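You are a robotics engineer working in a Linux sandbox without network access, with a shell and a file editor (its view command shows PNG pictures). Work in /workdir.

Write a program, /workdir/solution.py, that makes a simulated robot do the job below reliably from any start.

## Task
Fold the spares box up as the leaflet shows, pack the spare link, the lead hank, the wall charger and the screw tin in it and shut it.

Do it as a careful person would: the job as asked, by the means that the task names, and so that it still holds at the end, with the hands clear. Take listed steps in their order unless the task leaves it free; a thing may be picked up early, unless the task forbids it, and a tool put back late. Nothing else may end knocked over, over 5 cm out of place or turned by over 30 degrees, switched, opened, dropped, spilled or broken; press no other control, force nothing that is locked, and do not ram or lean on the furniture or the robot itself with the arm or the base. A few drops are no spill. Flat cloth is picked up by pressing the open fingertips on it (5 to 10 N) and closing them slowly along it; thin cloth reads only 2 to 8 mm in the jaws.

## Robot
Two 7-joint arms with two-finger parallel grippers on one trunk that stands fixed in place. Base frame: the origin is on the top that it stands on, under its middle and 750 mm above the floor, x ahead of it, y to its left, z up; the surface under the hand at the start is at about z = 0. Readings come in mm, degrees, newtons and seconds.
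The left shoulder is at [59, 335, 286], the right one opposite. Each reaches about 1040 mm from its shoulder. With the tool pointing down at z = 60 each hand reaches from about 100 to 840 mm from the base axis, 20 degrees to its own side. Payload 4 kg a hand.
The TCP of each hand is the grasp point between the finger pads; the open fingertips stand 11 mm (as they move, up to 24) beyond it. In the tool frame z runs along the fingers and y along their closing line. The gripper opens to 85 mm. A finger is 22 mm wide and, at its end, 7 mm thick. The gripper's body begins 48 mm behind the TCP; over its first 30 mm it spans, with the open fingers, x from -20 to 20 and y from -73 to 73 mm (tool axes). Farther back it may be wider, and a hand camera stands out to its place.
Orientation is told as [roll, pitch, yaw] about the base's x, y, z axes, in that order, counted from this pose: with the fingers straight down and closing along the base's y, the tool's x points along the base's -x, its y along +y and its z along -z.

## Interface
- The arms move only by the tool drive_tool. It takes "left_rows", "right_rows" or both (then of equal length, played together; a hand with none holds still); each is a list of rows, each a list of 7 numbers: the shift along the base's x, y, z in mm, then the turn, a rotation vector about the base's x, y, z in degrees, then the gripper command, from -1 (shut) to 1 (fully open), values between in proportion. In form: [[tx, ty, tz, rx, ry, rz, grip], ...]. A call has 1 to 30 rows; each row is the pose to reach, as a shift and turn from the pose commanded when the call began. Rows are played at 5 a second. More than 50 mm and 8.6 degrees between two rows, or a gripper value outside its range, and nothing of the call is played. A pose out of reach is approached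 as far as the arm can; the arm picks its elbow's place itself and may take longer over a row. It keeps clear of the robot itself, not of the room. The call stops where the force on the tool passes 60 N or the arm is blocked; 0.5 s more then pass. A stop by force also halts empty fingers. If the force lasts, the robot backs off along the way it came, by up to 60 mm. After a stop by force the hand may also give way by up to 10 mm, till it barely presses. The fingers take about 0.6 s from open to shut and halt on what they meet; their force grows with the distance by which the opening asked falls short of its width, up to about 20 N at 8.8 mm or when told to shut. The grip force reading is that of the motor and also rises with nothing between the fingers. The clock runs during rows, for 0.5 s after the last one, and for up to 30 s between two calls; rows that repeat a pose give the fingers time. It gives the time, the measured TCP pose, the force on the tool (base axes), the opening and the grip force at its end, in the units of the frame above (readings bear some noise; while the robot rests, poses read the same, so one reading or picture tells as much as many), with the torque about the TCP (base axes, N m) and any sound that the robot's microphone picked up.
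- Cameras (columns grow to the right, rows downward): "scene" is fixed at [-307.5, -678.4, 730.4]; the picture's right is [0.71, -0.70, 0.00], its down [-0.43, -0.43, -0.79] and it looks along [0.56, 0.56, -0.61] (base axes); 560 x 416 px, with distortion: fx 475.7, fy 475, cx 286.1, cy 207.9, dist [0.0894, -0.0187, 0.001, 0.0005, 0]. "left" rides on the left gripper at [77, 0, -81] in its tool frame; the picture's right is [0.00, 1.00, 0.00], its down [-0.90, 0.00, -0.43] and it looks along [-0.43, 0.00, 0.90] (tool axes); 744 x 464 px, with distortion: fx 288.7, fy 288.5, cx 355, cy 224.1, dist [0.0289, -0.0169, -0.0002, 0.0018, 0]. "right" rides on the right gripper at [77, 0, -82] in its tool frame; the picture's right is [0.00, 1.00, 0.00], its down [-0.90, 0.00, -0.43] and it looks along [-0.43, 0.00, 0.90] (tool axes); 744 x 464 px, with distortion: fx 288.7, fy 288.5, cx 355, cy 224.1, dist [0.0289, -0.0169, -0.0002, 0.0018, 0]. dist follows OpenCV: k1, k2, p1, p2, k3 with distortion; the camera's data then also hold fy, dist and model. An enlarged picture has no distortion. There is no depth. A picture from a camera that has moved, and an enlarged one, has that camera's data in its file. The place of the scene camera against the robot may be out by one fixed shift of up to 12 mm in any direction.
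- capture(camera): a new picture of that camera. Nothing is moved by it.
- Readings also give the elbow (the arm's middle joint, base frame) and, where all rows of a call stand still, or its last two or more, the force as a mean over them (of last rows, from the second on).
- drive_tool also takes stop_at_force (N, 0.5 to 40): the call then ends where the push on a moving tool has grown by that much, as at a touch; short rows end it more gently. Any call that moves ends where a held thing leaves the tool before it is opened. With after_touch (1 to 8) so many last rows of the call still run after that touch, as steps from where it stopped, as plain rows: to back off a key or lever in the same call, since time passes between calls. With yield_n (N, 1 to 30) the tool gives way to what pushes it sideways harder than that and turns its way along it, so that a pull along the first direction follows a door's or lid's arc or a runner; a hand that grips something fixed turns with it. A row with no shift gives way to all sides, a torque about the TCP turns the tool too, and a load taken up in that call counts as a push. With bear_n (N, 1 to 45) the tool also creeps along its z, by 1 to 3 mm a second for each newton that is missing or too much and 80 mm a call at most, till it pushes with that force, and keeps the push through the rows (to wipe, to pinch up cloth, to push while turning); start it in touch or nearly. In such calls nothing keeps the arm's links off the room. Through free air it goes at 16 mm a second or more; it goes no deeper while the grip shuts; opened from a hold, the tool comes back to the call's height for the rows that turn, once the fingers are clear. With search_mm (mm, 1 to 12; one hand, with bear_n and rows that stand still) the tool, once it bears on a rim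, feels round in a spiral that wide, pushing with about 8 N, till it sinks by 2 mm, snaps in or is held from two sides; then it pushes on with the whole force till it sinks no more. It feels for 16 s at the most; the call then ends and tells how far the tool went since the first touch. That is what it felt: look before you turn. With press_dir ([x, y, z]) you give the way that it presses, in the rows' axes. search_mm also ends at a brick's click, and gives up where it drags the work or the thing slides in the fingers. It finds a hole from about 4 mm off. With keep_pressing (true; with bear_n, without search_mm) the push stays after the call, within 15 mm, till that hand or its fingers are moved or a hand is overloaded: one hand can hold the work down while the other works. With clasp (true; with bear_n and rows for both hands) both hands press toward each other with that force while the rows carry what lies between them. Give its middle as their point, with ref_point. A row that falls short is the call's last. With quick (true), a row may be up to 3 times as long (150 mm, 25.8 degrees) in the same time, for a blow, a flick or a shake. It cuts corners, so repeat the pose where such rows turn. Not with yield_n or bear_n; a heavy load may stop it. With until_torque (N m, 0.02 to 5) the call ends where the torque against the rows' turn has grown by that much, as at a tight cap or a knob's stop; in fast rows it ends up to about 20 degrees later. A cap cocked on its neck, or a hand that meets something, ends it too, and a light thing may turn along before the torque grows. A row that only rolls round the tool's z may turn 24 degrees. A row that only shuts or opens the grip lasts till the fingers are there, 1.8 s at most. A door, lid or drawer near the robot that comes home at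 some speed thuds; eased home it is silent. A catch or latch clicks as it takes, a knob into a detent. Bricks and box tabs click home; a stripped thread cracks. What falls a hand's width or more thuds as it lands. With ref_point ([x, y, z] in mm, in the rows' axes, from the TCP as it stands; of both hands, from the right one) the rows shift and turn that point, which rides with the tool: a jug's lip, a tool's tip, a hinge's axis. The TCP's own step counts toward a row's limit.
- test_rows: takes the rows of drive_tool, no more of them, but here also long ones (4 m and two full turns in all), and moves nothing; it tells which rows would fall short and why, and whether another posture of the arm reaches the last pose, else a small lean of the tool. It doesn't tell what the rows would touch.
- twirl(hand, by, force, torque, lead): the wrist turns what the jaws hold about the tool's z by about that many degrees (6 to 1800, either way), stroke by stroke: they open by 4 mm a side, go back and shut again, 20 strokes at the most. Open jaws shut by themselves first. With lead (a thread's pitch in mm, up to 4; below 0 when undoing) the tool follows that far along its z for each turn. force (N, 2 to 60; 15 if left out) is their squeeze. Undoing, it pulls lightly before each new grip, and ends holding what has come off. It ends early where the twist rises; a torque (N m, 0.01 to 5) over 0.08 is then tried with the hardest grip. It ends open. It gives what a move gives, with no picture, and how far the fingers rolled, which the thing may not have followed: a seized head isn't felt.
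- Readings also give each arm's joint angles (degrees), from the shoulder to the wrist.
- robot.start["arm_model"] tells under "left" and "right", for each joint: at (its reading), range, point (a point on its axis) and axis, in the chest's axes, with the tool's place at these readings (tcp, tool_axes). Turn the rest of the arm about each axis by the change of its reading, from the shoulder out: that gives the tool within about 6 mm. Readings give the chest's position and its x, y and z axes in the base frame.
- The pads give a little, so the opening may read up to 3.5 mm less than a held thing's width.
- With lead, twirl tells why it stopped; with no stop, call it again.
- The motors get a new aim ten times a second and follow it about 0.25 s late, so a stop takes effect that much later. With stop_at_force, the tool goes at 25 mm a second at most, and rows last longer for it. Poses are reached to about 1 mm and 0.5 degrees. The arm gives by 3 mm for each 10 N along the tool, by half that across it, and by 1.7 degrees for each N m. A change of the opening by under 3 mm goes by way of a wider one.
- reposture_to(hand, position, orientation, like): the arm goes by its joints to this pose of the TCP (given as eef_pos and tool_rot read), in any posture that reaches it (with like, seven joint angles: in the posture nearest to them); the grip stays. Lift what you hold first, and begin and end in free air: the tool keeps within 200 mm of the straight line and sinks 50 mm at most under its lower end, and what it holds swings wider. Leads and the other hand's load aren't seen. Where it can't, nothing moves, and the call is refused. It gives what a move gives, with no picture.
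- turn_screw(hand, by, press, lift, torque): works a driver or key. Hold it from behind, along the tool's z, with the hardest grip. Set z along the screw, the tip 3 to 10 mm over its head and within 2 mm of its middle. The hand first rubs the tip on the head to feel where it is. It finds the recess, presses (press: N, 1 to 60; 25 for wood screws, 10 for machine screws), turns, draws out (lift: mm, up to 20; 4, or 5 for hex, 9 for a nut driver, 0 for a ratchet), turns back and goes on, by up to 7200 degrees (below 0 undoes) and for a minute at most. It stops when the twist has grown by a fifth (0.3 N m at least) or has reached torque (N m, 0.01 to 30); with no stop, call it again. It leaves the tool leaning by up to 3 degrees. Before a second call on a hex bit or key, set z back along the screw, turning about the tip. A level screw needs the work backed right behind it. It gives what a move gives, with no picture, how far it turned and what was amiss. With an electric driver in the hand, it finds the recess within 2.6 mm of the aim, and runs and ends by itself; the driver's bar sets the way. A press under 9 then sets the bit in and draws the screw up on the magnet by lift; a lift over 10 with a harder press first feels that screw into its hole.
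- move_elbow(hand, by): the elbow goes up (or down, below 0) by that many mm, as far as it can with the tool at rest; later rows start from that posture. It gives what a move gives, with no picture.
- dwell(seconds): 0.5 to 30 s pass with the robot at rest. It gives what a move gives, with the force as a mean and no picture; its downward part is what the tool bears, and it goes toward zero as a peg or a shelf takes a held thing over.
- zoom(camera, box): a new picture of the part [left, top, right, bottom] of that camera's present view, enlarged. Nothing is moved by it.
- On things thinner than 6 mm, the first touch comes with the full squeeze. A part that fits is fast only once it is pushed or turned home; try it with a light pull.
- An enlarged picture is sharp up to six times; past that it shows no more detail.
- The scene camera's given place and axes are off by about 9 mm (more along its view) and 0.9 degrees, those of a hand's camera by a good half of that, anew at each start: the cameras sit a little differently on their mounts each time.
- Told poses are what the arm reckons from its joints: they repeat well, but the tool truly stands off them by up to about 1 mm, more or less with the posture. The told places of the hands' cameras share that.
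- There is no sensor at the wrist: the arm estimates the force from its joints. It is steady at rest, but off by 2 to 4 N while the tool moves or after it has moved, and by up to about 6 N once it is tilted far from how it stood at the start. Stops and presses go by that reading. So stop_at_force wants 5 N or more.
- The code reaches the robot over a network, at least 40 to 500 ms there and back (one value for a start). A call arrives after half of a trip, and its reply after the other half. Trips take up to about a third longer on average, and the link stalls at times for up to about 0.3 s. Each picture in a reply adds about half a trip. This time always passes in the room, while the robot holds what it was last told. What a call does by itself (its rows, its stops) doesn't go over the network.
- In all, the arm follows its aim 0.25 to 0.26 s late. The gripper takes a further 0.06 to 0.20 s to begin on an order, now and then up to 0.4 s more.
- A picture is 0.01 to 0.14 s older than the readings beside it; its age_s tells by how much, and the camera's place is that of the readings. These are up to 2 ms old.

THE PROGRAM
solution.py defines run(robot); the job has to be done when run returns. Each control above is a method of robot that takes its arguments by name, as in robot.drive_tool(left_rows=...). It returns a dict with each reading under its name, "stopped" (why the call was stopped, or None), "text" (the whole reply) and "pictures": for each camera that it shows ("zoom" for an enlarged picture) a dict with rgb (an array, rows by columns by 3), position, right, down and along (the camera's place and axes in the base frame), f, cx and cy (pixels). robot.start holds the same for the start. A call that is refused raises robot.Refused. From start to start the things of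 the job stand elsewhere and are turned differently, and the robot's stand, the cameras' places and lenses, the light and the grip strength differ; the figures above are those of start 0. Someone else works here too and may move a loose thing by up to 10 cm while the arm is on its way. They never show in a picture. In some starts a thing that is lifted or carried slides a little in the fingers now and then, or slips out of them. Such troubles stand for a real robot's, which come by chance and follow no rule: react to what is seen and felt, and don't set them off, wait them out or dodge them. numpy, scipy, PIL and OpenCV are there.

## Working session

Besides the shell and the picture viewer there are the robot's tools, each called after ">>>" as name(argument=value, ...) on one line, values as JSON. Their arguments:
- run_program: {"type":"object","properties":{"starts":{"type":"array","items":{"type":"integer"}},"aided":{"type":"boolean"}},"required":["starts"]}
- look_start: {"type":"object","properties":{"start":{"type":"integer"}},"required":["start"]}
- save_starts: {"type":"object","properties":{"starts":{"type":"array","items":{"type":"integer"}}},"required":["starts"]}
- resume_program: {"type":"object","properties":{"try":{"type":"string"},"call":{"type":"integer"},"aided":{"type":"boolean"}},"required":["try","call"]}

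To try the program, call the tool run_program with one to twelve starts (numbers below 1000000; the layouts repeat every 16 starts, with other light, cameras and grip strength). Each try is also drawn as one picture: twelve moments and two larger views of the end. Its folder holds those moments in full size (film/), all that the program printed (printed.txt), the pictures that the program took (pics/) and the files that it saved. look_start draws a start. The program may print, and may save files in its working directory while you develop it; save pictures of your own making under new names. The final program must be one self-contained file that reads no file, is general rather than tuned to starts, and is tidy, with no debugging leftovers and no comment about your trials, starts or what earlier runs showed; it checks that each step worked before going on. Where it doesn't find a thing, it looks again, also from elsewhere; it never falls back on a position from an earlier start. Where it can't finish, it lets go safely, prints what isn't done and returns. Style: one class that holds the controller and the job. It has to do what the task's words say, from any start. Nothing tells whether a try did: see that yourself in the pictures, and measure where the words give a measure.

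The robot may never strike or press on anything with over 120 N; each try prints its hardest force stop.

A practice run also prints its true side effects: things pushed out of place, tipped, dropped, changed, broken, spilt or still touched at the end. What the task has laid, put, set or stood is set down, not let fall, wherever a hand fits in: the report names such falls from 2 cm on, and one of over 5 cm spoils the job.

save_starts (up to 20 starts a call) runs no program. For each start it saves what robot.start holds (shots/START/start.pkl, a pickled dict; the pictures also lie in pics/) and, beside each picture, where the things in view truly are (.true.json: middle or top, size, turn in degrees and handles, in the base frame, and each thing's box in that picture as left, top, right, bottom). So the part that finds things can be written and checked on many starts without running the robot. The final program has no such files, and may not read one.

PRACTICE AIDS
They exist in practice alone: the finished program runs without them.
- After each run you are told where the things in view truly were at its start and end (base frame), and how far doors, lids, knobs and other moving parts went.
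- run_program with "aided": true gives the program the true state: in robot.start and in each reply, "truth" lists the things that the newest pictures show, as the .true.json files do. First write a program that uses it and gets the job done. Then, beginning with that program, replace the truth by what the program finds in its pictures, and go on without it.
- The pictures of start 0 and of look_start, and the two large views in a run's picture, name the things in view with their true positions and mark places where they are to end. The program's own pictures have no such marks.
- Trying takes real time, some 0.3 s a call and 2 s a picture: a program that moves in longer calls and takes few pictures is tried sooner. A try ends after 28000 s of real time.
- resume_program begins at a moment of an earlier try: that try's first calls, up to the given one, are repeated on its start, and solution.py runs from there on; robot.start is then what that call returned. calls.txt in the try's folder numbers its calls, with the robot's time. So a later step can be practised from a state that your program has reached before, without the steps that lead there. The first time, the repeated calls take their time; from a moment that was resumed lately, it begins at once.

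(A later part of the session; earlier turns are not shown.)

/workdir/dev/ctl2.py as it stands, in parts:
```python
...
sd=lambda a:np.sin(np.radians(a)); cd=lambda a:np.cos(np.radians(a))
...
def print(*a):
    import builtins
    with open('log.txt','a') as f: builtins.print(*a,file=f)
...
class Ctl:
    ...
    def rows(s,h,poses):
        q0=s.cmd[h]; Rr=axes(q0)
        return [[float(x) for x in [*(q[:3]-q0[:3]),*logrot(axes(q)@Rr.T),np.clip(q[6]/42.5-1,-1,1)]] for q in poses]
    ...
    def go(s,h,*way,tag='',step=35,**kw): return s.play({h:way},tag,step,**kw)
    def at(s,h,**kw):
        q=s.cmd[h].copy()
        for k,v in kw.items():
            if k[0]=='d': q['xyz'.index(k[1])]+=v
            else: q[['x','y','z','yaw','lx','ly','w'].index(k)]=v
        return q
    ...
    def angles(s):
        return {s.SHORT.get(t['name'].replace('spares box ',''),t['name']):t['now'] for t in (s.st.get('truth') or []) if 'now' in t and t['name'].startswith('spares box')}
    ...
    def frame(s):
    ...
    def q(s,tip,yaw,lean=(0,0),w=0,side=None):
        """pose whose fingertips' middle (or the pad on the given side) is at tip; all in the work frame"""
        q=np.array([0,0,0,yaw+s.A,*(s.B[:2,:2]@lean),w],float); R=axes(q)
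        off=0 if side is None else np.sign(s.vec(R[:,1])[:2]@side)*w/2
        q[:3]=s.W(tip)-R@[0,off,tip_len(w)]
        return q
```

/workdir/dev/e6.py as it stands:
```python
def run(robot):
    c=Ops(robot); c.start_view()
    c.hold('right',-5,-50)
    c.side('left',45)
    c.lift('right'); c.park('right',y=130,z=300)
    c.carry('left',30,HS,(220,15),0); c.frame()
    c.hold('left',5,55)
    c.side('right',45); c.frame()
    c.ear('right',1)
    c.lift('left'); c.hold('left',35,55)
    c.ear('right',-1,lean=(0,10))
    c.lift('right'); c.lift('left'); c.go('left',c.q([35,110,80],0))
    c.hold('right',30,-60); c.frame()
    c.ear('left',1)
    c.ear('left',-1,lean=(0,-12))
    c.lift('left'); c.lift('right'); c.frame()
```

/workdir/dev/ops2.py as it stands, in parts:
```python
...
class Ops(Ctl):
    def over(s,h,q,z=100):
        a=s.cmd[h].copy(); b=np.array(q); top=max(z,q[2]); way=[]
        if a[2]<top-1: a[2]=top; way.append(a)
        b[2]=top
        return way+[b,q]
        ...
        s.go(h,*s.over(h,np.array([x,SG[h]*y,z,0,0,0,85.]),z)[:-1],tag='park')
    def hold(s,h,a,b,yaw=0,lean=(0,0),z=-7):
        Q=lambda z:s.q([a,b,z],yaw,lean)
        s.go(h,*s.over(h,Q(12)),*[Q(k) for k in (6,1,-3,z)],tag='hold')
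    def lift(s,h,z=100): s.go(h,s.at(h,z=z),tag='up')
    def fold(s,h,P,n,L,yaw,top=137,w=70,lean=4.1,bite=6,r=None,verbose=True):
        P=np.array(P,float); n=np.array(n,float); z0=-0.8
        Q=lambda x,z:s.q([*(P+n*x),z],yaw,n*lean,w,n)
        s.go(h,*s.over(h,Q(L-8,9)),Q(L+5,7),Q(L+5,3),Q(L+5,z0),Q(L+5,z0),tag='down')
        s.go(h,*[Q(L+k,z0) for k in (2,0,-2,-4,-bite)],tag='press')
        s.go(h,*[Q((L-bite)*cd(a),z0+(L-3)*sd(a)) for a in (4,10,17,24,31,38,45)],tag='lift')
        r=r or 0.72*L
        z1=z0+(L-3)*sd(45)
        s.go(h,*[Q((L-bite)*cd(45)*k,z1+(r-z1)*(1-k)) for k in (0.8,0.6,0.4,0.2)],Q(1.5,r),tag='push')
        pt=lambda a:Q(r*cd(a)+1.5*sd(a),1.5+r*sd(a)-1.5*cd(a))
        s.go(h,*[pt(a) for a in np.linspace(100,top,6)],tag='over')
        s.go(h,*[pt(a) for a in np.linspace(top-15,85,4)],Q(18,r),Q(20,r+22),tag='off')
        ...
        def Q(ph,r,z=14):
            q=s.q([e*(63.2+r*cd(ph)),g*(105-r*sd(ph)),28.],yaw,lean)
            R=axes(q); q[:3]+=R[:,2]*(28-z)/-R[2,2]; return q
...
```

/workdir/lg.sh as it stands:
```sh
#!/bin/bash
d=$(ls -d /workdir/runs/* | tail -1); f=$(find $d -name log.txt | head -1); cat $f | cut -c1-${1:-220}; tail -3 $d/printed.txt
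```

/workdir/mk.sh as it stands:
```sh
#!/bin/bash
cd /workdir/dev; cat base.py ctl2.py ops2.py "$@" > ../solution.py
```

>>> run_program(starts=[7], aided=true)

```text
start 7: the program ran to its end; ended at 71 s after 48 calls; force stops 0; side effects: spares lid is still touched; picture: runs/016_start7/film.png
truly, at the start (base frame, mm): spares box middle [188.0, 3.0, 2.0], turned -80.0 degrees; spare link middle [84.0, 209.0, 8.0], turned -21.0 degrees; spares box inside top [189.0, 3.0, 3.0], turned -80.0 degrees; lead hank middle [200.0, 197.0, 11.0], turned -1.0 degrees; wall charger middle [36.0, -210.0, 11.0], turned -76.0 degrees; box leaflet middle [358.0, -408.0, 133.0], turned -90.0 degrees; spares box left lid wing middle [337.0, 135.0, 2.0], turned to 0.0 degrees (shut 90.0, open 0.0); spares box lid flap middle [427.0, 43.0, 2.0], turned to 0.0 degrees (shut 90.0, open 0.0); spares box right lid wing middle [372.0, -74.0, 2.0], turned to 0.0 degrees (shut 90.0, open 0.0); spares box lid middle [352.0, 30.0, 2.0], turned to -0.0 degrees (shut 90.0, open 0.0); spares box right back ear middle [291.0, -97.0, 2.0], turned to 0.0 degrees (shut 90.0, open 0.0); spares box left back ear middle [252.0, 130.0, 2.0], turned to 0.0 degrees (shut 90.0, open 0.0); spares box back wall middle [272.0, 17.0, 2.0], turned to -0.0 degrees (shut 90.0, open 0.0); spares box right side middle [207.0, -112.0, 2.0], turned to 0.0 degrees (shut 90.0, open 0.0); spares box left side middle [169.0, 117.0, 2.0], turned to 0.0 degrees (shut 90.0, open 0.0)
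truly, at the end (base frame, mm): spares box middle [188.0, 2.0, 2.0], turned -80.0 degrees; spare link middle [84.0, 209.0, 8.0], turned -21.0 degrees; spares box inside top [190.0, 3.0, 3.0], turned -80.0 degrees; lead hank middle [200.0, 197.0, 11.0], turned -1.0 degrees; wall charger middle [36.0, -210.0, 11.0], turned -76.0 degrees; screw tin middle [106.0, -252.0, 9.0], turned -118.0 degrees; spares box left lid wing middle [337.0, 134.0, 5.0], turned to 15.3 degrees (shut 90.0, open 0.0); spares box lid middle [352.0, 30.0, 1.0], turned to 0.2 degrees (shut 90.0, open 0.0); spares box right lid wing middle [372.0, -74.0, 2.0], turned to 0.4 degrees (shut 90.0, open 0.0); spares box back wall middle [272.0, 16.0, 2.0], turned to -0.2 degrees (shut 90.0, open 0.0); spares box right back ear middle [291.0, -97.0, 2.0], turned to 0.2 degrees (shut 90.0, open 0.0); spares box left back ear middle [253.0, 129.0, 7.0], turned to 0.1 degrees (shut 90.0, open 0.0); spares box lid flap middle [427.0, 42.0, 2.0], turned to 0.1 degrees (shut 90.0, open 0.0); spares box right side middle [207.0, -112.0, 2.0], turned to 0.2 degrees (shut 90.0, open 0.0); spares box left side middle [169.0, 116.0, 7.0], turned to 17.0 degrees (shut 90.0, open 0.0); spares box front wall middle [103.0, -12.0, 2.0], turned to 0.0 degrees (shut 90.0, open 0.0)
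truly, parts that move: spares box left lid wing turns from 90 (shut) to 0 (open) degrees: 0 at the start, 0 to 38.9 on the way, 15.3 at the end; spares box lid flap turns from 90 (shut) to 0 (open) degrees: 0 at the start, 0 to 0.1 on the way, 0.1 at the end; spares box right lid wing turns from 90 (shut) to 0 (open) degrees: 0 at the start, 0 to 0.4 on the way, 0.4 at the end; spares box lid turns from 90 (shut) to 0 (open) degrees: -0 at the start, -0 to 0.2 on the way, 0.2 at the end; spares box right back ear turns from 90 (shut) to 0 (open) degrees: 0 at the start, 0 to 0.2 on the way, 0.2 at the end; spares box left back ear turns from 90 (shut) to 0 (open) degrees: 0 at the start, 0 to 0.1 on the way, 0.1 at the end; spares box back wall turns from 90 (shut) to 0 (open) degrees: -0 at the start, -0.2 to 0.2 on the way, -0.2 at the end; spares box right side turns from 90 (shut) to 0 (open) degrees: 0 at the start, 0 to 0.2 on the way, 0.2 at the end
```

```bash
cd /workdir; ./lg.sh
```

```text
    1  | r p(396,-234,382) e(0.4,0.0,0.3) F(2,-2,-2) w85 g0 el(136,-411,692)  >>  box[188.0, 3.0, 2.0, -80.0, 0]
    3  | l p(260,-1,330) e(-0.4,-0.7,0.3) F(0,-0,-0) w85 g0 el(251,284,658)  >> 
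    6  | l p(260,130,200) e(-0.1,-0.1,-0.2) F(-0,-1,-2) w85 g0 el(124,338,702)  >> 
frame [187.8   2.7   0. ] 9.49 1 7
   10 hold | r p(-0,-61,26) e(-0.5,-0.6,13.1) F(-1,-7,40) w0 g15 el(265,-175,619)  >> 
   !! gap 37 reach 249
   13 down | l p(45,106,19) e(0.2,0.4,0.9) F(0,-1,3) w71 g1 el(212,163,641)  >> 
   !! gap 39 reach 251
   15 press 4 | l p(45,99,18) e(-0.4,2.2,0.4) F(-1,3,1) w71 g2 el(215,164,640)  >> 
   16   lift4 | l p(45,99,20) e(-0.3,2.3,-0.6) F(-0,4,-1) w71 g1 el(215,166,641)  >> SL=2
   17   lift8 | l p(45,99,22) e(-0.3,2.5,-0.7) F(1,1,-2) w71 g1 el(215,170,643)  >> SL=5
   18   lift12 | l p(45,96,25) e(-0.0,-0.2,0.1) F(-1,1,-1) w70 g0 el(216,176,645)  >> SL=1
   !! gap 43 reach 249
   20 rel | l p(45,109,34) e(-0.4,0.2,0.2) F(0,-1,-1) w70 g0 el(214,193,653)  >> 
   !! gap 37 reach 249
   22 down | l p(45,106,19) e(-0.3,0.1,0.8) F(0,-0,3) w71 g1 el(212,162,641)  >> 
   !! gap 37 reach 251
   24 press 6 | l p(44,99,18) e(-0.6,4.0,0.3) F(1,4,1) w72 g3 el(216,163,639)  >> 
   25   lift4 | l p(44,99,20) e(-0.7,4.1,-0.6) F(1,5,-2) w72 g3 el(217,167,640)  >> SL=3
   26   lift8 | l p(45,99,22) e(-0.4,4.1,-1.3) F(-0,6,-2) w72 g3 el(218,170,642)  >> SL=5
   27   lift12 | l p(45,98,24) e(-0.3,4.2,-1.4) F(-1,7,-4) w71 g3 el(219,175,644)  >> SL=9
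   !! gap 43 reach 249
   28 rel | l p(45,109,35) e(0.3,-0.2,1.0) F(-0,0,-0) w70 g0 el(216,195,653)  >> SL=0
   !! gap 37 reach 249
   30 down | l p(45,106,19) e(0.2,-0.2,0.7) F(2,1,3) w70 g1 el(212,163,641)  >> 
   !! gap 35 reach 251
   32 press 9 | l p(45,98,18) e(-0.1,6.2,-0.2) F(2,9,2) w73 g5 el(218,164,639)  >> 
   34   lift4 | l p(45,98,20) e(-0.4,6.5,-0.8) F(3,10,-2) w72 g5 el(219,167,640)  >> SL=2
   34   lift8 | l p(45,98,22) e(-0.4,6.4,-1.0) F(-1,10,-3) w72 g5 el(220,172,642)  >> SL=6
   36   lift12 | l p(45,98,24) e(-0.3,6.4,-0.9) F(1,9,-2) w72 g5 el(221,177,643)  >> SL=10
   !! gap 43 reach 249
   37 rel | l p(45,109,34) e(-0.1,0.2,0.2) F(-0,-0,1) w70 g0 el(216,195,652)  >> SL=0
   !! gap 37 reach 249
   39 down | l p(45,106,19) e(-0.2,-0.4,0.8) F(1,-1,3) w70 g0 el(212,163,641)  >> 
   !! gap 33 reach 251
   41 press 12 | l p(45,98,18) e(-0.1,8.8,-0.4) F(4,13,1) w73 g7 el(220,165,638)  >> 
   42   lift4 | l p(45,98,19) e(0.0,8.8,-1.3) F(4,13,-1) w73 g7 el(221,168,639)  >> SL=2
   43   lift8 | l p(45,98,22) e(-0.1,9.0,-1.3) F(3,13,-2) w73 g6 el(222,173,641)  >> SL=6
   44   lift12 | l p(45,97,24) e(0.0,8.7,-1.3) F(3,11,-1) w73 g6 el(223,177,642)  >> SL=10
   45   lift17 | l p(45,96,27) e(0.2,8.4,-1.4) F(3,15,-1) w73 g7 el(225,183,644)  >> SL=14
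   46   lift24 | l p(45,95,32) e(0.0,7.9,-0.7) F(2,12,0) w73 g7 el(226,191,647)  >> SL=22
   47   lift31 | l p(45,93,35) e(0.1,7.8,-0.9) F(3,11,-1) w73 g6 el(228,198,648)  >> SL=28
   48   lift38 | l p(45,90,39) e(-0.3,6.9,-0.3) F(3,12,1) w73 g7 el(229,204,650)  >> SL=35
   49   lift45 | l p(45,87,43) e(0.0,6.2,0.3) F(3,10,2) w73 g6 el(229,209,652)  >> SL=42
   !! gap 43 reach 249
   51 rel | l p(44,108,35) e(-0.5,-0.6,0.8) F(0,-1,-0) w70 g0 el(218,196,652)  >> SL=17
   52 up | l p(44,108,101) e(-0.5,-0.6,1.3) F(1,-0,1) w70 g0 el(192,293,684)  >> 
   53 up | r p(-0,-60,100) e(-0.2,0.4,-0.1) F(-1,-1,2) w0 g19 el(250,-248,652)  >> 
   56 hold | r p(141,-50,26) e(0.6,-0.5,12.8) F(-5,-6,30) w0 g15 el(348,-226,575)  >> 
frame [187.9   2.4   0. ] 9.52 1 8
   59 down | l p(180,91,19) e(-0.3,-0.7,1.1) F(1,-0,2) w70 g0 el(319,273,613)  >> 
   62 press 12 | l p(180,85,17) e(-0.1,10.6,-0.8) F(3,17,1) w74 g9 el(322,266,609)  >> 
   63   lift4 | l p(180,85,18) e(0.2,10.7,-1.7) F(3,16,-2) w74 g8 el(322,266,609)  >> WL=2
   64   lift8 | l p(180,85,19) e(0.1,10.7,-2.1) F(2,16,-0) w74 g8 el(321,267,610)  >> WL=4
   65   lift12 | l p(180,84,21) e(0.2,10.6,-1.9) F(4,16,-1) w74 g8 el(320,269,611)  >> WL=8
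   66   lift17 | l p(180,84,23) e(0.3,10.5,-1.9) F(2,15,-1) w74 g8 el(319,270,612)  >> WL=12
   67   lift24 | l p(180,83,26) e(0.4,10.5,-1.7) F(2,16,-1) w74 g8 el(318,272,614)  >> WL=18
   68   lift31 | l p(180,82,29) e(-0.0,9.9,-1.6) F(2,14,0) w74 g8 el(316,274,615)  >> WL=25
   69   lift38 | l p(180,80,33) e(0.0,8.9,-0.3) F(1,16,3) w74 g9 el(315,275,616)  >> WL=33
   70   lift45 | l p(180,78,36) e(0.4,8.3,0.1) F(2,12,4) w74 g8 el(313,276,617)  >> WL=39
   71 rel | l p(179,94,34) e(-0.6,-0.3,0.4) F(-0,2,-1) w70 g0 el(311,288,621)  >> WL=15
```

```bash
cd /workdir; sed -i 's/lean=4.1,bite=6,r=None/lean=4.1,bite=13,r=None/; s/for k in (2,0,-2,-4,-bite)/for k in np.linspace(2,-bite,6)/; s/lean=(0,0),z=-7/lean=(0,0),z=-9/' dev/ops2.py
python3 - <<'E'
import re
s=open('/workdir/dev/ops2.py').read()
s=s.replace("s.go(h,*[Q((L-bite)*cd(45)*k,z1+(r-z1)*(1-k)) for k in (0.8,0.6,0.4,0.2)],Q(1.5,r),tag='push')","s.go(h,*[Q((L-bite)*cd(45)*k,z1+(r-z1)*(1-k)) for k in (0.75,0.5,0.25)],Q(1.5,r),tag='push')")
open('/workdir/dev/ops2.py','w').write(s)
E
./mk.sh e6.py
```

```text
(no output)
```

>>> run_program(starts=[9], aided=true)

```text
start 9: the program ran to its end; ended at 89 s after 44 calls; force stops 0; side effects: none; picture: runs/017_start9/film.png
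truly, at the start (base frame, mm): spares box middle [200.0, -16.0, 2.0], turned -96.0 degrees; spare link middle [132.0, 222.0, 8.0], turned 3.0 degrees; spares box inside top [201.0, -16.0, 3.0], turned -96.0 degrees; lead hank middle [270.0, 171.0, 11.0], turned -3.0 degrees; wall charger middle [55.0, -198.0, 11.0], turned -120.0 degrees; screw tin middle [130.0, -263.0, 9.0], turned -68.0 degrees; box leaflet middle [368.0, -372.0, 133.0], turned -87.0 degrees; spares box right lid wing middle [357.0, -139.0, 2.0], turned to 0.0 degrees (shut 90.0, open 0.0); spares box left lid wing middle [379.0, 72.0, 2.0], turned to 0.0 degrees (shut 90.0, open 0.0); spares box left back ear middle [296.0, 90.0, 2.0], turned to 0.0 degrees (shut 90.0, open 0.0); spares box right back ear middle [272.0, -140.0, 2.0], turned to 0.0 degrees (shut 90.0, open 0.0); spares box lid flap middle [441.0, -41.0, 2.0], turned to 0.0 degrees (shut 90.0, open 0.0); spares box lid middle [365.0, -33.0, 2.0], turned to -0.0 degrees (shut 90.0, open 0.0); spares box back wall middle [285.0, -25.0, 2.0], turned to -0.0 degrees (shut 90.0, open 0.0); spares box left side middle [212.0, 99.0, 2.0], turned to 0.0 degrees (shut 90.0, open 0.0); spares box right side middle [188.0, -131.0, 2.0], turned to 0.0 degrees (shut 90.0, open 0.0)
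truly, at the end (base frame, mm): spares box middle [219.0, 19.0, 2.0], turned -90.0 degrees; spare link middle [132.0, 222.0, 8.0], turned 3.0 degrees; spares box inside top [221.0, 19.0, 3.0], turned -90.0 degrees; lead hank middle [270.0, 170.0, 11.0], turned -3.0 degrees; wall charger middle [55.0, -198.0, 11.0], turned -120.0 degrees; screw tin middle [130.0, -263.0, 9.0], turned -68.0 degrees; spares box left front ear middle [150.0, 103.0, 28.0], turned to 74.0 degrees (shut 90.0, open 0.0); spares box right back ear middle [289.0, -68.0, 28.0], turned to 73.0 degrees (shut 90.0, open 0.0); spares box right side middle [219.0, -87.0, 19.0], turned to 62.3 degrees (shut 90.0, open 0.0); spares box right front ear middle [151.0, -66.0, 29.0], turned to 76.8 degrees (shut 90.0, open 0.0); spares box left side middle [220.0, 123.0, 19.0], turned to 63.9 degrees (shut 90.0, open 0.0); spares box back wall middle [305.0, 18.0, 2.0], turned to 0.1 degrees (shut 90.0, open 0.0); spares box front wall middle [134.0, 19.0, 2.0], turned to 0.0 degrees (shut 90.0, open 0.0); spares box wall top middle [111.0, 19.0, 2.0], turned to -0.0 degrees (shut 90.0, open 0.0); spares box inner wall middle [89.0, 19.0, 2.0], turned to -0.0 degrees (shut 90.0, open 0.0); spares box left back ear middle [290.0, 104.0, 28.0], turned to 72.1 degrees (shut 90.0, open 0.0)
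truly, parts that move: spares box right lid wing turns from 90 (shut) to 0 (open) degrees: 0 at the start, 0 to 0 on the way, 0 at the end; spares box left lid wing turns from 90 (shut) to 0 (open) degrees: 0 at the start, 0 to 0 on the way, 0 at the end; spares box left back ear turns from 90 (shut) to 0 (open) degrees: 0 at the start, 0 to 142.8 on the way, 72.1 at the end; spares box right back ear turns from 90 (shut) to 0 (open) degrees: 0 at the start, 0 to 144.6 on the way, 73 at the end; spares box lid flap turns from 90 (shut) to 0 (open) degrees: 0 at the start, 0 to 0 on the way, 0 at the end; spares box lid turns from 90 (shut) to 0 (open) degrees: -0 at the start, -0.1 to -0 on the way, -0.1 at the end; spares box back wall turns from 90 (shut) to 0 (open) degrees: -0 at the start, -0 to 0.3 on the way, 0.1 at the end; spares box left side turns from 90 (shut) to 0 (open) degrees: 0 at the start, 0 to 130.4 on the way, 63.9 at the end
```

```bash
cd /workdir; ./lg.sh
```

```text
    1  | r p(413,-202,374) e(-0.4,-0.2,0.9) F(0,-1,-1) w85 g0 el(178,-411,682)  >>  box[200.0, -16.0, 2.0, -96.0, 0]
    3  | l p(260,-0,330) e(-0.5,-0.5,-0.1) F(1,1,-1) w85 g0 el(241,281,662)  >> 
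    6  | l p(260,130,200) e(0.2,0.3,-0.5) F(-1,0,0) w85 g0 el(118,333,703)  >> 
frame [199.8 -16.    0. ] -6.06 1 7
   10 hold | r p(-6,-50,27) e(-1.0,-0.4,11.6) F(-1,-3,34) w0 g30 el(249,-170,626)  >> 
   13 down | l p(45,106,18) e(-0.1,-0.5,0.2) F(-1,-0,5) w70 g1 el(265,196,628)  >> 
   15 press | l p(45,99,17) e(-0.1,11.0,-1.1) F(2,18,2) w73 g9 el(266,189,625)  >> 
   17 lift | l p(45,88,44) e(-0.1,7.2,0.6) F(1,14,4) w72 g7 el(254,210,639)  >> SL=44
   19 push | l p(45,65,46) e(0.0,1.3,0.0) F(0,3,2) w71 g2 el(252,203,638)  >> SL=87
   !! gap 3 reach 339
   21 over | l p(45,45,40) e(-0.1,1.1,0.2) F(-0,4,3) w71 g2 el(254,186,630)  >> SL=130
   23 off | l p(44,83,69) e(-0.6,0.1,0.3) F(0,0,-1) w70 g0 el(244,237,653)  >> SL=66
   24 up | r p(-6,-50,100) e(-0.5,-0.3,0.1) F(-0,-1,-1) w0 g21 el(237,-250,659)  >> 
   27 park | r p(102,-104,300) e(0.6,-0.5,0.1) F(0,-1,-0) w85 g0 el(89,-354,705)  >> 
   28 straddle | l p(29,104,35) e(-0.6,0.1,0.2) F(0,0,1) w40 g0 el(249,197,637)  >> 
   30 pinch | l p(30,96,36) e(0.3,-0.0,0.3) F(-0,1,1) w3 g35 el(248,195,637)  >> SL=90 box[198.0, -16.0, 2.0, -96.0, 0]
   31 slide | l p(30,96,37) e(-0.5,-0.2,0.6) F(0,-1,0) w3 g35 el(248,214,644)  >>  box[217.0, 14.0, 2.0, -90.0, 0]
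   33 free | l p(30,104,82) e(-0.1,0.1,-0.2) F(1,0,-0) w40 g0 el(226,269,668)  >> SL=66 box[219.0, 18.0, 2.0, -90.0, 0]
frame [219.4  17.8   0. ] -0.19 1 7
   35 hold | l p(5,54,26) e(-0.5,-0.5,10.5) F(-4,3,32) w0 g30 el(239,173,633)  >> 
   39 down | r p(45,-106,19) e(-0.2,-0.3,1.1) F(1,-1,3) w70 g0 el(285,-217,623)  >> 
   40 press | r p(44,-98,18) e(-0.7,-10.4,-0.3) F(2,-15,3) w72 g9 el(288,-210,619)  >> 
   43 lift | r p(45,-89,43) e(-0.3,-8.3,0.3) F(2,-13,3) w72 g7 el(285,-235,629)  >> SR=42
   45 push | r p(45,-67,47) e(-0.5,-2.7,0.6) F(1,-4,2) w71 g3 el(285,-226,626)  >> SR=83
   !! gap 5 reach 343
   47 over | r p(45,-45,42) e(-0.3,-1.3,1.5) F(-1,-3,3) w71 g2 el(290,-210,617)  >> SR=128
   49 off | r p(45,-83,68) e(-0.1,0.1,-0.3) F(0,-0,-0) w70 g0 el(275,-258,640)  >> SR=65
frame [219.4  18.5   0. ] -0.27 1 6
   50 ear down | r p(91,-131,38) e(-0.4,-0.2,0.3) F(1,-1,-1) w0 g32 el(309,-269,620)  >> 
   53 ear | r p(46,-74,39) e(-0.4,-0.0,0.5) F(1,0,1) w0 g32 el(292,-215,618)  >> eRB=145 SR=63
   55 ear off | r p(92,-85,39) e(0.2,-0.4,0.5) F(-0,-0,-1) w0 g33 el(316,-243,608)  >> eRB=73 SR=59
   56 up | l p(4,54,99) e(-0.9,-0.1,-0.7) F(0,0,-1) w0 g32 el(214,250,669)  >> 
   58 hold | l p(35,55,25) e(-0.0,-0.4,10.4) F(-3,4,32) w0 g30 el(263,190,627)  >> 
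   62 ear down | r p(-91,-128,38) e(0.5,0.2,0.3) F(1,-1,-1) w0 g32 el(224,-148,628)  >> 
   !! gap 6 reach 295
   65 ear | r p(-47,-72,38) e(-0.0,0.2,0.5) F(-0,0,-1) w0 g32 el(258,-146,608)  >> eRF=146 SR=62
   67 ear off | r p(-92,-83,38) e(-0.4,0.4,-0.2) F(0,-1,-1) w0 g32 el(231,-130,614)  >> eRF=77
   68 up | r p(-93,-83,100) e(-0.7,-0.1,0.3) F(1,0,-1) w0 g32 el(216,-188,650)  >> 
   69 up | l p(35,55,100) e(-0.4,0.2,-0.3) F(0,1,-1) w0 g32 el(229,256,664)  >> 
   70  | l p(35,110,103) e(-0.5,0.1,-0.7) F(1,-1,1) w0 g32 el(212,295,677)  >> 
   73 hold | r p(29,-60,26) e(-0.6,0.1,11.4) F(-4,-4,30) w0 g30 el(287,-189,611)  >> 
frame [219.4  18.5   0. ] -0.27 1 7
   75 ear down | l p(92,130,40) e(0.3,-0.3,1.5) F(-0,1,5) w0 g32 el(285,272,637)  >> 
   78 ear | l p(46,74,38) e(-0.4,-0.2,0.2) F(1,-0,0) w0 g32 el(260,214,638)  >> eLB=143
   79 ear off | l p(92,85,38) e(-0.0,-0.2,-0.0) F(-1,-1,0) w0 g32 el(287,241,629)  >> eLB=72 SL=64
   82 ear down | l p(-91,128,37) e(0.3,-0.2,-0.6) F(-1,-1,1) w0 g32 el(191,146,641)  >> 
   !! gap -2 reach 269
   85 ear | l p(-47,72,38) e(-0.0,-0.0,-0.1) F(-1,-1,0) w0 g32 el(227,147,626)  >> eLF=146
   86 ear off | l p(-92,83,38) e(0.3,-0.1,0.1) F(1,-0,-0) w0 g32 el(196,133,632)  >> eLF=74
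   88 up | l p(-92,83,100) e(-0.2,-0.1,0.3) F(0,-0,-0) w0 g32 el(183,200,667)  >> 
   89 up | r p(30,-60,100) e(-0.4,-0.2,0.0) F(-0,1,-1) w0 g32 el(263,-249,646)  >> 
frame [219.4  18.6   0. ] -0.34 1 5
```

```bash
cd /workdir; cat > dev/e8.py <<'E'
def run(robot):
    c=Ops(robot); c.frame(); print(c.angles())
    c.go('left',[290,190,200,0,0,0,85])
    c.hold('right',35,-25,yaw=-180)
    h='left'; n=np.array([-1.,0]); w=70; P=np.array([-66.6,48]); L=82.5; z0=-0.8
    Q=lambda x,z:c.q([*(P+n*x),z],90,n*4.1,w,n)
    c.go(h,[230,150,200,90,0,0,70])
    c.go(h,*c.over(h,Q(L-8,9)),Q(L+5,7),Q(L+5,3),Q(L+5,z0),Q(L+5,z0),tag='down')
    c.go(h,*[Q(L+k,z0) for k in np.linspace(2,-7,6)],tag='press')
    for x,z in ((75,3),(74,8),(72,14),(69,20),(65,26),(60,31),(52,35),(44,38),(36,41),(28,44),(20,46),(12,48),(4,48),(-4,48),(-12,47)):
        c.go(h,Q(x,z),tag='  %d,%d'%(x,z))
    c.go(h,Q(10,47),Q(30,47),Q(50,47),Q(60,47),tag='off')
E
./mk.sh e8.py
```

```text
(no output)
```

>>> resume_program(try="017_start9", call=44, aided=true)

```text
start 9: the program crashed; ended at 120 s after 20 calls; force stops 0; side effects: spares is still touched; picture: runs/018_start9/film.png
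truly, at the start (base frame, mm): spares box middle [200.0, -16.0, 2.0], turned -96.0 degrees; spare link middle [132.0, 222.0, 8.0], turned 3.0 degrees; spares box inside top [201.0, -16.0, 3.0], turned -96.0 degrees; lead hank middle [270.0, 171.0, 11.0], turned -3.0 degrees; wall charger middle [55.0, -198.0, 11.0], turned -120.0 degrees; screw tin middle [130.0, -263.0, 9.0], turned -68.0 degrees; box leaflet middle [368.0, -372.0, 133.0], turned -87.0 degrees; spares box right lid wing middle [357.0, -139.0, 2.0], turned to 0.0 degrees (shut 90.0, open 0.0); spares box left lid wing middle [379.0, 72.0, 2.0], turned to 0.0 degrees (shut 90.0, open 0.0); spares box left back ear middle [296.0, 90.0, 2.0], turned to 0.0 degrees (shut 90.0, open 0.0); spares box right back ear middle [272.0, -140.0, 2.0], turned to 0.0 degrees (shut 90.0, open 0.0); spares box lid flap middle [441.0, -41.0, 2.0], turned to 0.0 degrees (shut 90.0, open 0.0); spares box lid middle [365.0, -33.0, 2.0], turned to -0.0 degrees (shut 90.0, open 0.0); spares box back wall middle [285.0, -25.0, 2.0], turned to -0.0 degrees (shut 90.0, open 0.0); spares box left side middle [212.0, 99.0, 2.0], turned to 0.0 degrees (shut 90.0, open 0.0); spares box right side middle [188.0, -131.0, 2.0], turned to 0.0 degrees (shut 90.0, open 0.0)
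truly, at the end (base frame, mm): spares box middle [223.0, 20.0, 1.0], turned -91.0 degrees; spare link middle [132.0, 222.0, 8.0], turned 3.0 degrees; spares box inside top [225.0, 20.0, 3.0], turned -91.0 degrees; lead hank middle [270.0, 170.0, 11.0], turned -3.0 degrees; wall charger middle [55.0, -198.0, 11.0], turned -120.0 degrees; screw tin middle [130.0, -263.0, 9.0], turned -68.0 degrees; spares box back wall middle [309.0, 18.0, 1.0], turned to 0.2 degrees (shut 90.0, open 0.0); spares box left front ear middle [151.0, 107.0, 28.0], turned to 63.4 degrees (shut 90.0, open 0.0); spares box right back ear middle [291.0, -68.0, 28.0], turned to 72.9 degrees (shut 90.0, open 0.0); spares box left side middle [225.0, 125.0, 19.0], turned to 64.4 degrees (shut 90.0, open 0.0); spares box right side middle [222.0, -86.0, 18.0], turned to 62.3 degrees (shut 90.0, open 0.0); spares box front wall middle [137.0, 21.0, 2.0], turned to -0.0 degrees (shut 90.0, open 0.0); spares box wall top middle [116.0, 21.0, 4.0], turned to 38.5 degrees (shut 90.0, open 0.0); spares box inner wall middle [99.0, 22.0, 18.0], turned to 3.5 degrees (shut 90.0, open 0.0); spares box left back ear middle [294.0, 105.0, 27.0], turned to 72.0 degrees (shut 90.0, open 0.0); spares box right front ear middle [153.0, -64.0, 29.0], turned to 76.8 degrees (shut 90.0, open 0.0)
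truly, parts that move: spares box right lid wing turns from 90 (shut) to 0 (open) degrees: 0 at the start, 0 to 0 on the way, 0 at the end; spares box left lid wing turns from 90 (shut) to 0 (open) degrees: 0 at the start, 0 to 0 on the way, 0 at the end; spares box left back ear turns from 90 (shut) to 0 (open) degrees: 0 at the start, 0 to 142.8 on the way, 72 at the end; spares box right back ear turns from 90 (shut) to 0 (open) degrees: 0 at the start, 0 to 144.6 on the way, 72.9 at the end; spares box lid flap turns from 90 (shut) to 0 (open) degrees: 0 at the start, 0 to 0 on the way, 0 at the end; spares box lid turns from 90 (shut) to 0 (open) degrees: -0 at the start, -0.1 to -0 on the way, -0.1 at the end; spares box back wall turns from 90 (shut) to 0 (open) degrees: -0 at the start, -0 to 0.3 on the way, 0.2 at the end; spares box left side turns from 90 (shut) to 0 (open) degrees: 0 at the start, 0 to 130.4 on the way, 64.4 at the end
Traceback (most recent call last):
  File "solution.py", line 197, in run
    c.go(h,Q(x,z),tag='  %d,%d'%(x,z))
    ~~~~^^^^^^^^^^^^^^^^^^^^^^^^^^^^^^
  File "solution.py", line 97, in go
    def go(s,h,*way,tag='',step=35,**kw): return s.play({h:way},tag,step,**kw)
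                                                 ~~~~~~^^^^^^^^^^^^^^^^^^^^^^^
  File "solution.py", line 92, in play
    raise RuntimeError('short')
RuntimeError: short
```

```bash
cd /workdir; ./lg.sh
```

```text
frame [219.4  18.6   0. ] -0.34 1 5
{'eLF': 74.0, 'eRB': 73.0, 'SR': 62.3, 'SL': 63.9, 'BW': 0.1, 'h1': 0.0, 'h2': -0.0, 'h3': -0.0, 'eLB': 72.1, 'WR': 0.0}
   91  | l p(70,172,200) e(0.5,0.2,0.1) F(-1,-1,-0) w85 g0 el(93,338,705)  >> eRB=73 SR=62 eLB=72 SL=64 eLF=74 box[219.0, 19.0, 2.0, -90.0, 0]
   99 hold | r p(35,-25,27) e(0.4,-0.5,11.5) F(-5,-7,28) w0 g30 el(186,-114,624)  >> 
  102  | l p(10,131,200) e(0.1,-0.7,-0.1) F(1,0,-0) w70 g0 el(70,335,707)  >> 
   !! gap 6 reach 266
  105 down | l p(-120,48,19) e(-0.1,-0.3,0.7) F(0,-1,2) w70 g0 el(90,104,639)  >> eLF=63
  107 press | l p(-113,49,18) e(-4.8,1.2,-0.1) F(-14,2,2) w72 g7 el(101,104,639)  >>  box[221.0, 19.0, 1.0, -91.0, 0]
  108   75,3 | l p(-112,50,21) e(-4.3,2.1,-0.4) F(-12,2,-1) w71 g6 el(105,109,641)  >> 
  109   74,8 | l p(-112,50,26) e(-4.7,2.1,-0.5) F(-13,2,-1) w71 g6 el(110,117,645)  >> h2=3 h3=3 h1=3
  110   72,14 | l p(-110,50,32) e(-4.8,2.4,-0.3) F(-13,3,-0) w71 g7 el(117,126,649)  >> h3=5 h2=6 h1=4
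  111   69,20 | l p(-107,50,38) e(-5.5,2.3,-0.6) F(-14,4,1) w72 g7 el(124,134,653)  >> h3=9 h2=9 box[223.0, 20.0, 1.0, -91.0, 0]
  112   65,26 | l p(-104,50,45) e(-5.7,2.4,0.6) F(-15,5,3) w72 g9 el(131,145,657)  >> h3=13 h2=14 h1=6
  113   60,31 | l p(-98,51,50) e(-4.7,2.6,-0.2) F(-12,3,4) w72 g8 el(138,153,660)  >> h3=16 h2=28 h1=2
  114   52,35 | l p(-90,50,55) e(-5.0,2.3,1.3) F(-13,3,9) w72 g8 el(146,163,662)  >> h2=42 h1=-0
  115   44,38 | l p(-82,50,59) e(-4.9,2.4,2.5) F(-12,5,14) w72 g9 el(154,171,664)  >> h2=54
  116   36,41 | l p(-72,50,63) e(-2.8,2.4,3.1) F(-7,5,14) w72 g7 el(160,178,665)  >> h2=68
  116   28,44 | l p(-62,50,64) e(-0.9,2.3,1.5) F(-5,3,8) w71 g3 el(163,181,666)  >> h2=80
   !! gap 4 reach 290
  118   20,46 | l p(-53,48,65) e(0.3,0.5,-0.1) F(-1,1,-0) w70 g0 el(165,182,665)  >> h2=38 h3=4
   !! gap -3 reach 293
  118   12,48 | l p(-45,49,67) e(0.3,0.5,-0.1) F(-2,0,0) w70 g0 el(169,186,666)  >> 
   !! gap -10 reach 296
  119   4,48 | l p(-36,48,67) e(1.0,0.3,-0.1) F(-2,1,0) w70 g0 el(175,188,665)  >> 
   !! gap -17 reach 298
  120   -4,48 | l p(-36,48,67) e(-7.0,0.3,-0.1) F(-2,1,1) w70 g0 el(174,188,665)  left hand out of reach, approached as far as the arm can: row 1 (row 1: the arm would meet the other arm; short by 8.0 mm and 0.0 degrees)
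  File "solution.py", line 92, in play
    raise RuntimeError('short')
RuntimeError: short
```

```bash
cd /workdir; cat > dev/e8.py <<'E'
def face(h1,psi,d):
    """outer face point, d from the wall-top hinge; (outward, up) from the floor's front hinge"""
    t=h1+psi
    return 37.9*cd(h1)+d*cd(t)+1.5*sd(t), 1.5+37.9*sd(h1)+d*sd(t)-1.5*cd(t)
def run(robot):
    c=Ops(robot); c.frame(); print(c.angles())
    c.go('left',[290,190,200,0,0,0,85])
    c.hold('right',45,-45,yaw=-180,lean=(5,-6),z=-11)
    h='left'; n=np.array([-1.,0]); w=60; P=np.array([-66.6,22]); L=41.8; z0=-0.8; bite=12
    Q=lambda x,z:c.q([*(P+n*x),z],90,n*4.6,w,n)
    c.go(h,[230,150,200,90,0,0,w])
    X=37.9+L
    c.go(h,*c.over(h,Q(X-8,9)),Q(X+4,7),Q(X+4,3),Q(X+4,z0),Q(X+4,z0),tag='down')
    c.go(h,*[Q(X+k,z0) for k in np.linspace(2,-bite,6)],tag='press')
    c.go(h,*[Q(37.9+(L-bite)*cd(a),z0+(L-3)*sd(a)) for a in (4,10,17,24)],tag='lift')
    c.go(h,*[Q(37.9+(L-bite)*cd(a),z0+(L-3)*sd(a)) for a in (31,38,45)],tag='lift')
    for x,z in ((53,28),(47,29),(41,30),(36,31)):
        c.go(h,Q(x,z),tag='  %d,%d'%(x,z))
    for h1 in (10,20,30,45,60,75,88):
        c.go(h,Q(*face(h1,88,30)),tag='  h1=%d'%h1)
    c.go(h,*[Q(*face(h1,psi,30)) for h1,psi in ((80,70),(65,55),(50,45),(35,40))],tag='off')
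    c.go(h,c.at(h,z=120),tag='up')
E
./mk.sh e8.py
```

```text
(no output)
```

>>> resume_program(try="017_start9", call=44, aided=true)

```text
start 9: the program crashed; ended at 105 s after 5 calls; force stops 0; side effects: spares is still touched; picture: runs/019_start9/film.png
truly, at the start (base frame, mm): spares box middle [200.0, -16.0, 2.0], turned -96.0 degrees; spare link middle [132.0, 222.0, 8.0], turned 3.0 degrees; spares box inside top [201.0, -16.0, 3.0], turned -96.0 degrees; lead hank middle [270.0, 171.0, 11.0], turned -3.0 degrees; wall charger middle [55.0, -198.0, 11.0], turned -120.0 degrees; screw tin middle [130.0, -263.0, 9.0], turned -68.0 degrees; box leaflet middle [368.0, -372.0, 133.0], turned -87.0 degrees; spares box right lid wing middle [357.0, -139.0, 2.0], turned to 0.0 degrees (shut 90.0, open 0.0); spares box left lid wing middle [379.0, 72.0, 2.0], turned to 0.0 degrees (shut 90.0, open 0.0); spares box left back ear middle [296.0, 90.0, 2.0], turned to 0.0 degrees (shut 90.0, open 0.0); spares box right back ear middle [272.0, -140.0, 2.0], turned to 0.0 degrees (shut 90.0, open 0.0); spares box lid flap middle [441.0, -41.0, 2.0], turned to 0.0 degrees (shut 90.0, open 0.0); spares box lid middle [365.0, -33.0, 2.0], turned to -0.0 degrees (shut 90.0, open 0.0); spares box back wall middle [285.0, -25.0, 2.0], turned to -0.0 degrees (shut 90.0, open 0.0); spares box left side middle [212.0, 99.0, 2.0], turned to 0.0 degrees (shut 90.0, open 0.0); spares box right side middle [188.0, -131.0, 2.0], turned to 0.0 degrees (shut 90.0, open 0.0)
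truly, at the end (base frame, mm): spares box middle [220.0, 19.0, 1.0], turned -90.0 degrees; spare link middle [132.0, 222.0, 8.0], turned 3.0 degrees; spares box inside top [221.0, 19.0, 3.0], turned -90.0 degrees; lead hank middle [270.0, 170.0, 11.0], turned -3.0 degrees; wall charger middle [55.0, -198.0, 11.0], turned -120.0 degrees; screw tin middle [130.0, -263.0, 9.0], turned -68.0 degrees; spares box inner wall middle [90.0, 19.0, 2.0], turned to -0.0 degrees (shut 90.0, open 0.0); spares box wall top middle [112.0, 19.0, 2.0], turned to -0.0 degrees (shut 90.0, open 0.0); spares box right back ear middle [289.0, -68.0, 28.0], turned to 72.9 degrees (shut 90.0, open 0.0); spares box front wall middle [134.0, 19.0, 2.0], turned to 0.0 degrees (shut 90.0, open 0.0); spares box back wall middle [305.0, 19.0, 1.0], turned to 0.4 degrees (shut 90.0, open 0.0); spares box right side middle [219.0, -87.0, 18.0], turned to 62.3 degrees (shut 90.0, open 0.0); spares box left front ear middle [150.0, 103.0, 29.0], turned to 73.9 degrees (shut 90.0, open 0.0); spares box right front ear middle [151.0, -66.0, 29.0], turned to 76.8 degrees (shut 90.0, open 0.0); spares box lid middle [386.0, 18.0, 2.0], turned to -0.1 degrees (shut 90.0, open 0.0); spares box left back ear middle [290.0, 105.0, 27.0], turned to 72.0 degrees (shut 90.0, open 0.0)
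truly, parts that move: spares box right lid wing turns from 90 (shut) to 0 (open) degrees: 0 at the start, 0 to 0 on the way, 0 at the end; spares box left lid wing turns from 90 (shut) to 0 (open) degrees: 0 at the start, 0 to 0 on the way, 0 at the end; spares box left back ear turns from 90 (shut) to 0 (open) degrees: 0 at the start, 0 to 72.1 on the way, 72 at the end; spares box right back ear turns from 90 (shut) to 0 (open) degrees: 0 at the start, 0 to 73 on the way, 72.9 at the end; spares box lid flap turns from 90 (shut) to 0 (open) degrees: 0 at the start, 0 to 0 on the way, 0 at the end; spares box lid turns from 90 (shut) to 0 (open) degrees: -0 at the start, -0.1 to -0 on the way, -0.1 at the end; spares box back wall turns from 90 (shut) to 0 (open) degrees: -0 at the start, -0 to 0.4 on the way, 0.4 at the end; spares box left side turns from 90 (shut) to 0 (open) degrees: 0 at the start, 0 to 63.9 on the way, 63.9 at the end
Traceback (most recent call last):
  File "solution.py", line 199, in run
    c.go(h,*c.over(h,Q(X-8,9)),Q(X+4,7),Q(X+4,3),Q(X+4,z0),Q(X+4,z0),tag='down')
    ~~~~^^^^^^^^^^^^^^^^^^^^^^^^^^^^^^^^^^^^^^^^^^^^^^^^^^^^^^^^^^^^^^^^^^^^^^^^
  File "solution.py", line 97, in go
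    def go(s,h,*way,tag='',step=35,**kw): return s.play({h:way},tag,step,**kw)
                                                 ~~~~~~^^^^^^^^^^^^^^^^^^^^^^^
  File "solution.py", line 92, in play
    raise RuntimeError('short')
RuntimeError: short
```

```bash
cd /workdir; ./lg.sh
```

```text
frame [219.4  18.6   0. ] -0.34 1 5
{'eLF': 74.0, 'eRB': 73.0, 'SR': 62.3, 'eRF': 76.8, 'SL': 63.9, 'BW': 0.1, 'h1': 0.0, 'h2': -0.0, 'h3': -0.0, 'eLB': 72.1}
   91  | l p(70,172,200) e(0.5,0.2,0.1) F(-1,-1,-0) w85 g0 el(93,338,705)  >> eRB=73 SR=62 eRF=77 eLB=72 SL=64 eLF=74 box[219.0, 19.0, 2.0, -90.0, 0]
   99 hold | r p(47,-48,27) e(-0.3,-0.1,13.9) F(-6,-7,36) w0 g30 el(234,-158,628)  >> 
  102  | l p(10,131,200) e(0.2,-0.2,0.2) F(1,0,-0) w60 g0 el(69,335,707)  >> 
  105 down | l p(-122,22,28) e(0.4,-0.3,7.7) F(1,-0,0) w60 g0 el(99,110,642)  left hand out of reach, approached as far as the arm can: row 10 (row 10: the arm would meet the robot's body; short by 4.0 mm and 0.0 degrees
  File "solution.py", line 92, in play
    raise RuntimeError('short')
RuntimeError: short
```

```bash
cd /workdir; cat > dev/e9.py <<'E'
import re
def run(robot):
    c=Ops(robot)
    c.go('right',c.at('right',dz=40)); c.go('right',[330,-230,380,0,0,0,85])
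    h='left'
    for yaw,w in ((90,60),(90,85),(90,0),(0,0),(0,70),(180,0),(180,70),(250,60)):
        c.go(h,[250,40,200,yaw,0,0,w])
        for lean in (0,):
          for z in (20,50,90):
            out=[]
            for y in (0,20,40,60,80,100):
                lo,hi=0,160
                for k in range(6):
                    x=(lo+hi)/2
                    r=robot.test_rows(left_rows=c.rows(h,[np.array([200,y,z,yaw,lean,0,w]),np.array([x,y,z,yaw,lean,0,w])]))
                    if 'every row' in r['text']: hi=x
                    else: lo=x; why=r['text']
                out.append('%.0f%s'%(hi,'' if 'body' in why else '*'))
            print('yaw',yaw,'w',w,'z',z,out)
E
./mk.sh e9.py
```

```text
(no output)
```

>>> run_program(starts=[7], aided=true)

```text
start 7: the program ran to its end; ended at 313 s after 875 calls; force stops 0; side effects: none; picture: runs/020_start7/film.png
truly, at the start (base frame, mm): spares box middle [188.0, 3.0, 2.0], turned -80.0 degrees; spare link middle [84.0, 209.0, 8.0], turned -21.0 degrees; spares box inside top [189.0, 3.0, 3.0], turned -80.0 degrees; lead hank middle [200.0, 197.0, 11.0], turned -1.0 degrees; wall charger middle [36.0, -210.0, 11.0], turned -76.0 degrees; box leaflet middle [358.0, -408.0, 133.0], turned -90.0 degrees; spares box left lid wing middle [337.0, 135.0, 2.0], turned to 0.0 degrees (shut 90.0, open 0.0); spares box lid flap middle [427.0, 43.0, 2.0], turned to 0.0 degrees (shut 90.0, open 0.0); spares box right lid wing middle [372.0, -74.0, 2.0], turned to 0.0 degrees (shut 90.0, open 0.0); spares box lid middle [352.0, 30.0, 2.0], turned to -0.0 degrees (shut 90.0, open 0.0); spares box right back ear middle [291.0, -97.0, 2.0], turned to 0.0 degrees (shut 90.0, open 0.0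); spares box left back ear middle [252.0, 130.0, 2.0], turned to 0.0 degrees (shut 90.0, open 0.0); spares box back wall middle [272.0, 17.0, 2.0], turned to -0.0 degrees (shut 90.0, open 0.0); spares box right side middle [207.0, -112.0, 2.0], turned to 0.0 degrees (shut 90.0, open 0.0); spares box left side middle [169.0, 117.0, 2.0], turned to 0.0 degrees (shut 90.0, open 0.0)
truly, at the end (base frame, mm): spares box middle [188.0, 3.0, 2.0], turned -80.0 degrees; spare link middle [84.0, 209.0, 8.0], turned -21.0 degrees; spares box inside top [189.0, 3.0, 3.0], turned -80.0 degrees; lead hank middle [200.0, 197.0, 11.0], turned -1.0 degrees; wall charger middle [36.0, -210.0, 11.0], turned -76.0 degrees; screw tin middle [106.0, -252.0, 9.0], turned -118.0 degrees; spares box back wall middle [272.0, 17.0, 2.0], turned to -0.0 degrees (shut 90.0, open 0.0); spares box left back ear middle [252.0, 130.0, 2.0], turned to 0.0 degrees (shut 90.0, open 0.0); spares box lid middle [352.0, 30.0, 2.0], turned to -0.0 degrees (shut 90.0, open 0.0); spares box left side middle [169.0, 117.0, 2.0], turned to 0.0 degrees (shut 90.0, open 0.0); spares box left lid wing middle [337.0, 135.0, 2.0], turned to 0.0 degrees (shut 90.0, open 0.0); spares box right back ear middle [291.0, -97.0, 2.0], turned to 0.0 degrees (shut 90.0, open 0.0); spares box front wall middle [103.0, -12.0, 2.0], turned to -0.0 degrees (shut 90.0, open 0.0); spares box right side middle [207.0, -112.0, 2.0], turned to 0.0 degrees (shut 90.0, open 0.0); spares box right lid wing middle [372.0, -74.0, 2.0], turned to 0.0 degrees (shut 90.0, open 0.0); spares box lid flap middle [427.0, 43.0, 2.0], turned to 0.0 degrees (shut 90.0, open 0.0)
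truly, parts that move: spares box left lid wing turns from 90 (shut) to 0 (open) degrees: 0 at the start, 0 to 0 on the way, 0 at the end; spares box lid flap turns from 90 (shut) to 0 (open) degrees: 0 at the start, 0 to 0 on the way, 0 at the end; spares box right lid wing turns from 90 (shut) to 0 (open) degrees: 0 at the start, 0 to 0 on the way, 0 at the end; spares box lid turns from 90 (shut) to 0 (open) degrees: -0 at the start, -0 to -0 on the way, -0 at the end; spares box right back ear turns from 90 (shut) to 0 (open) degrees: 0 at the start, 0 to 0 on the way, 0 at the end; spares box left back ear turns from 90 (shut) to 0 (open) degrees: 0 at the start, 0 to 0 on the way, 0 at the end; spares box back wall turns from 90 (shut) to 0 (open) degrees: -0 at the start, -0 to -0 on the way, -0 at the end; spares box right side turns from 90 (shut) to 0 (open) degrees: 0 at the start, 0 to 0 on the way, 0 at the end
```

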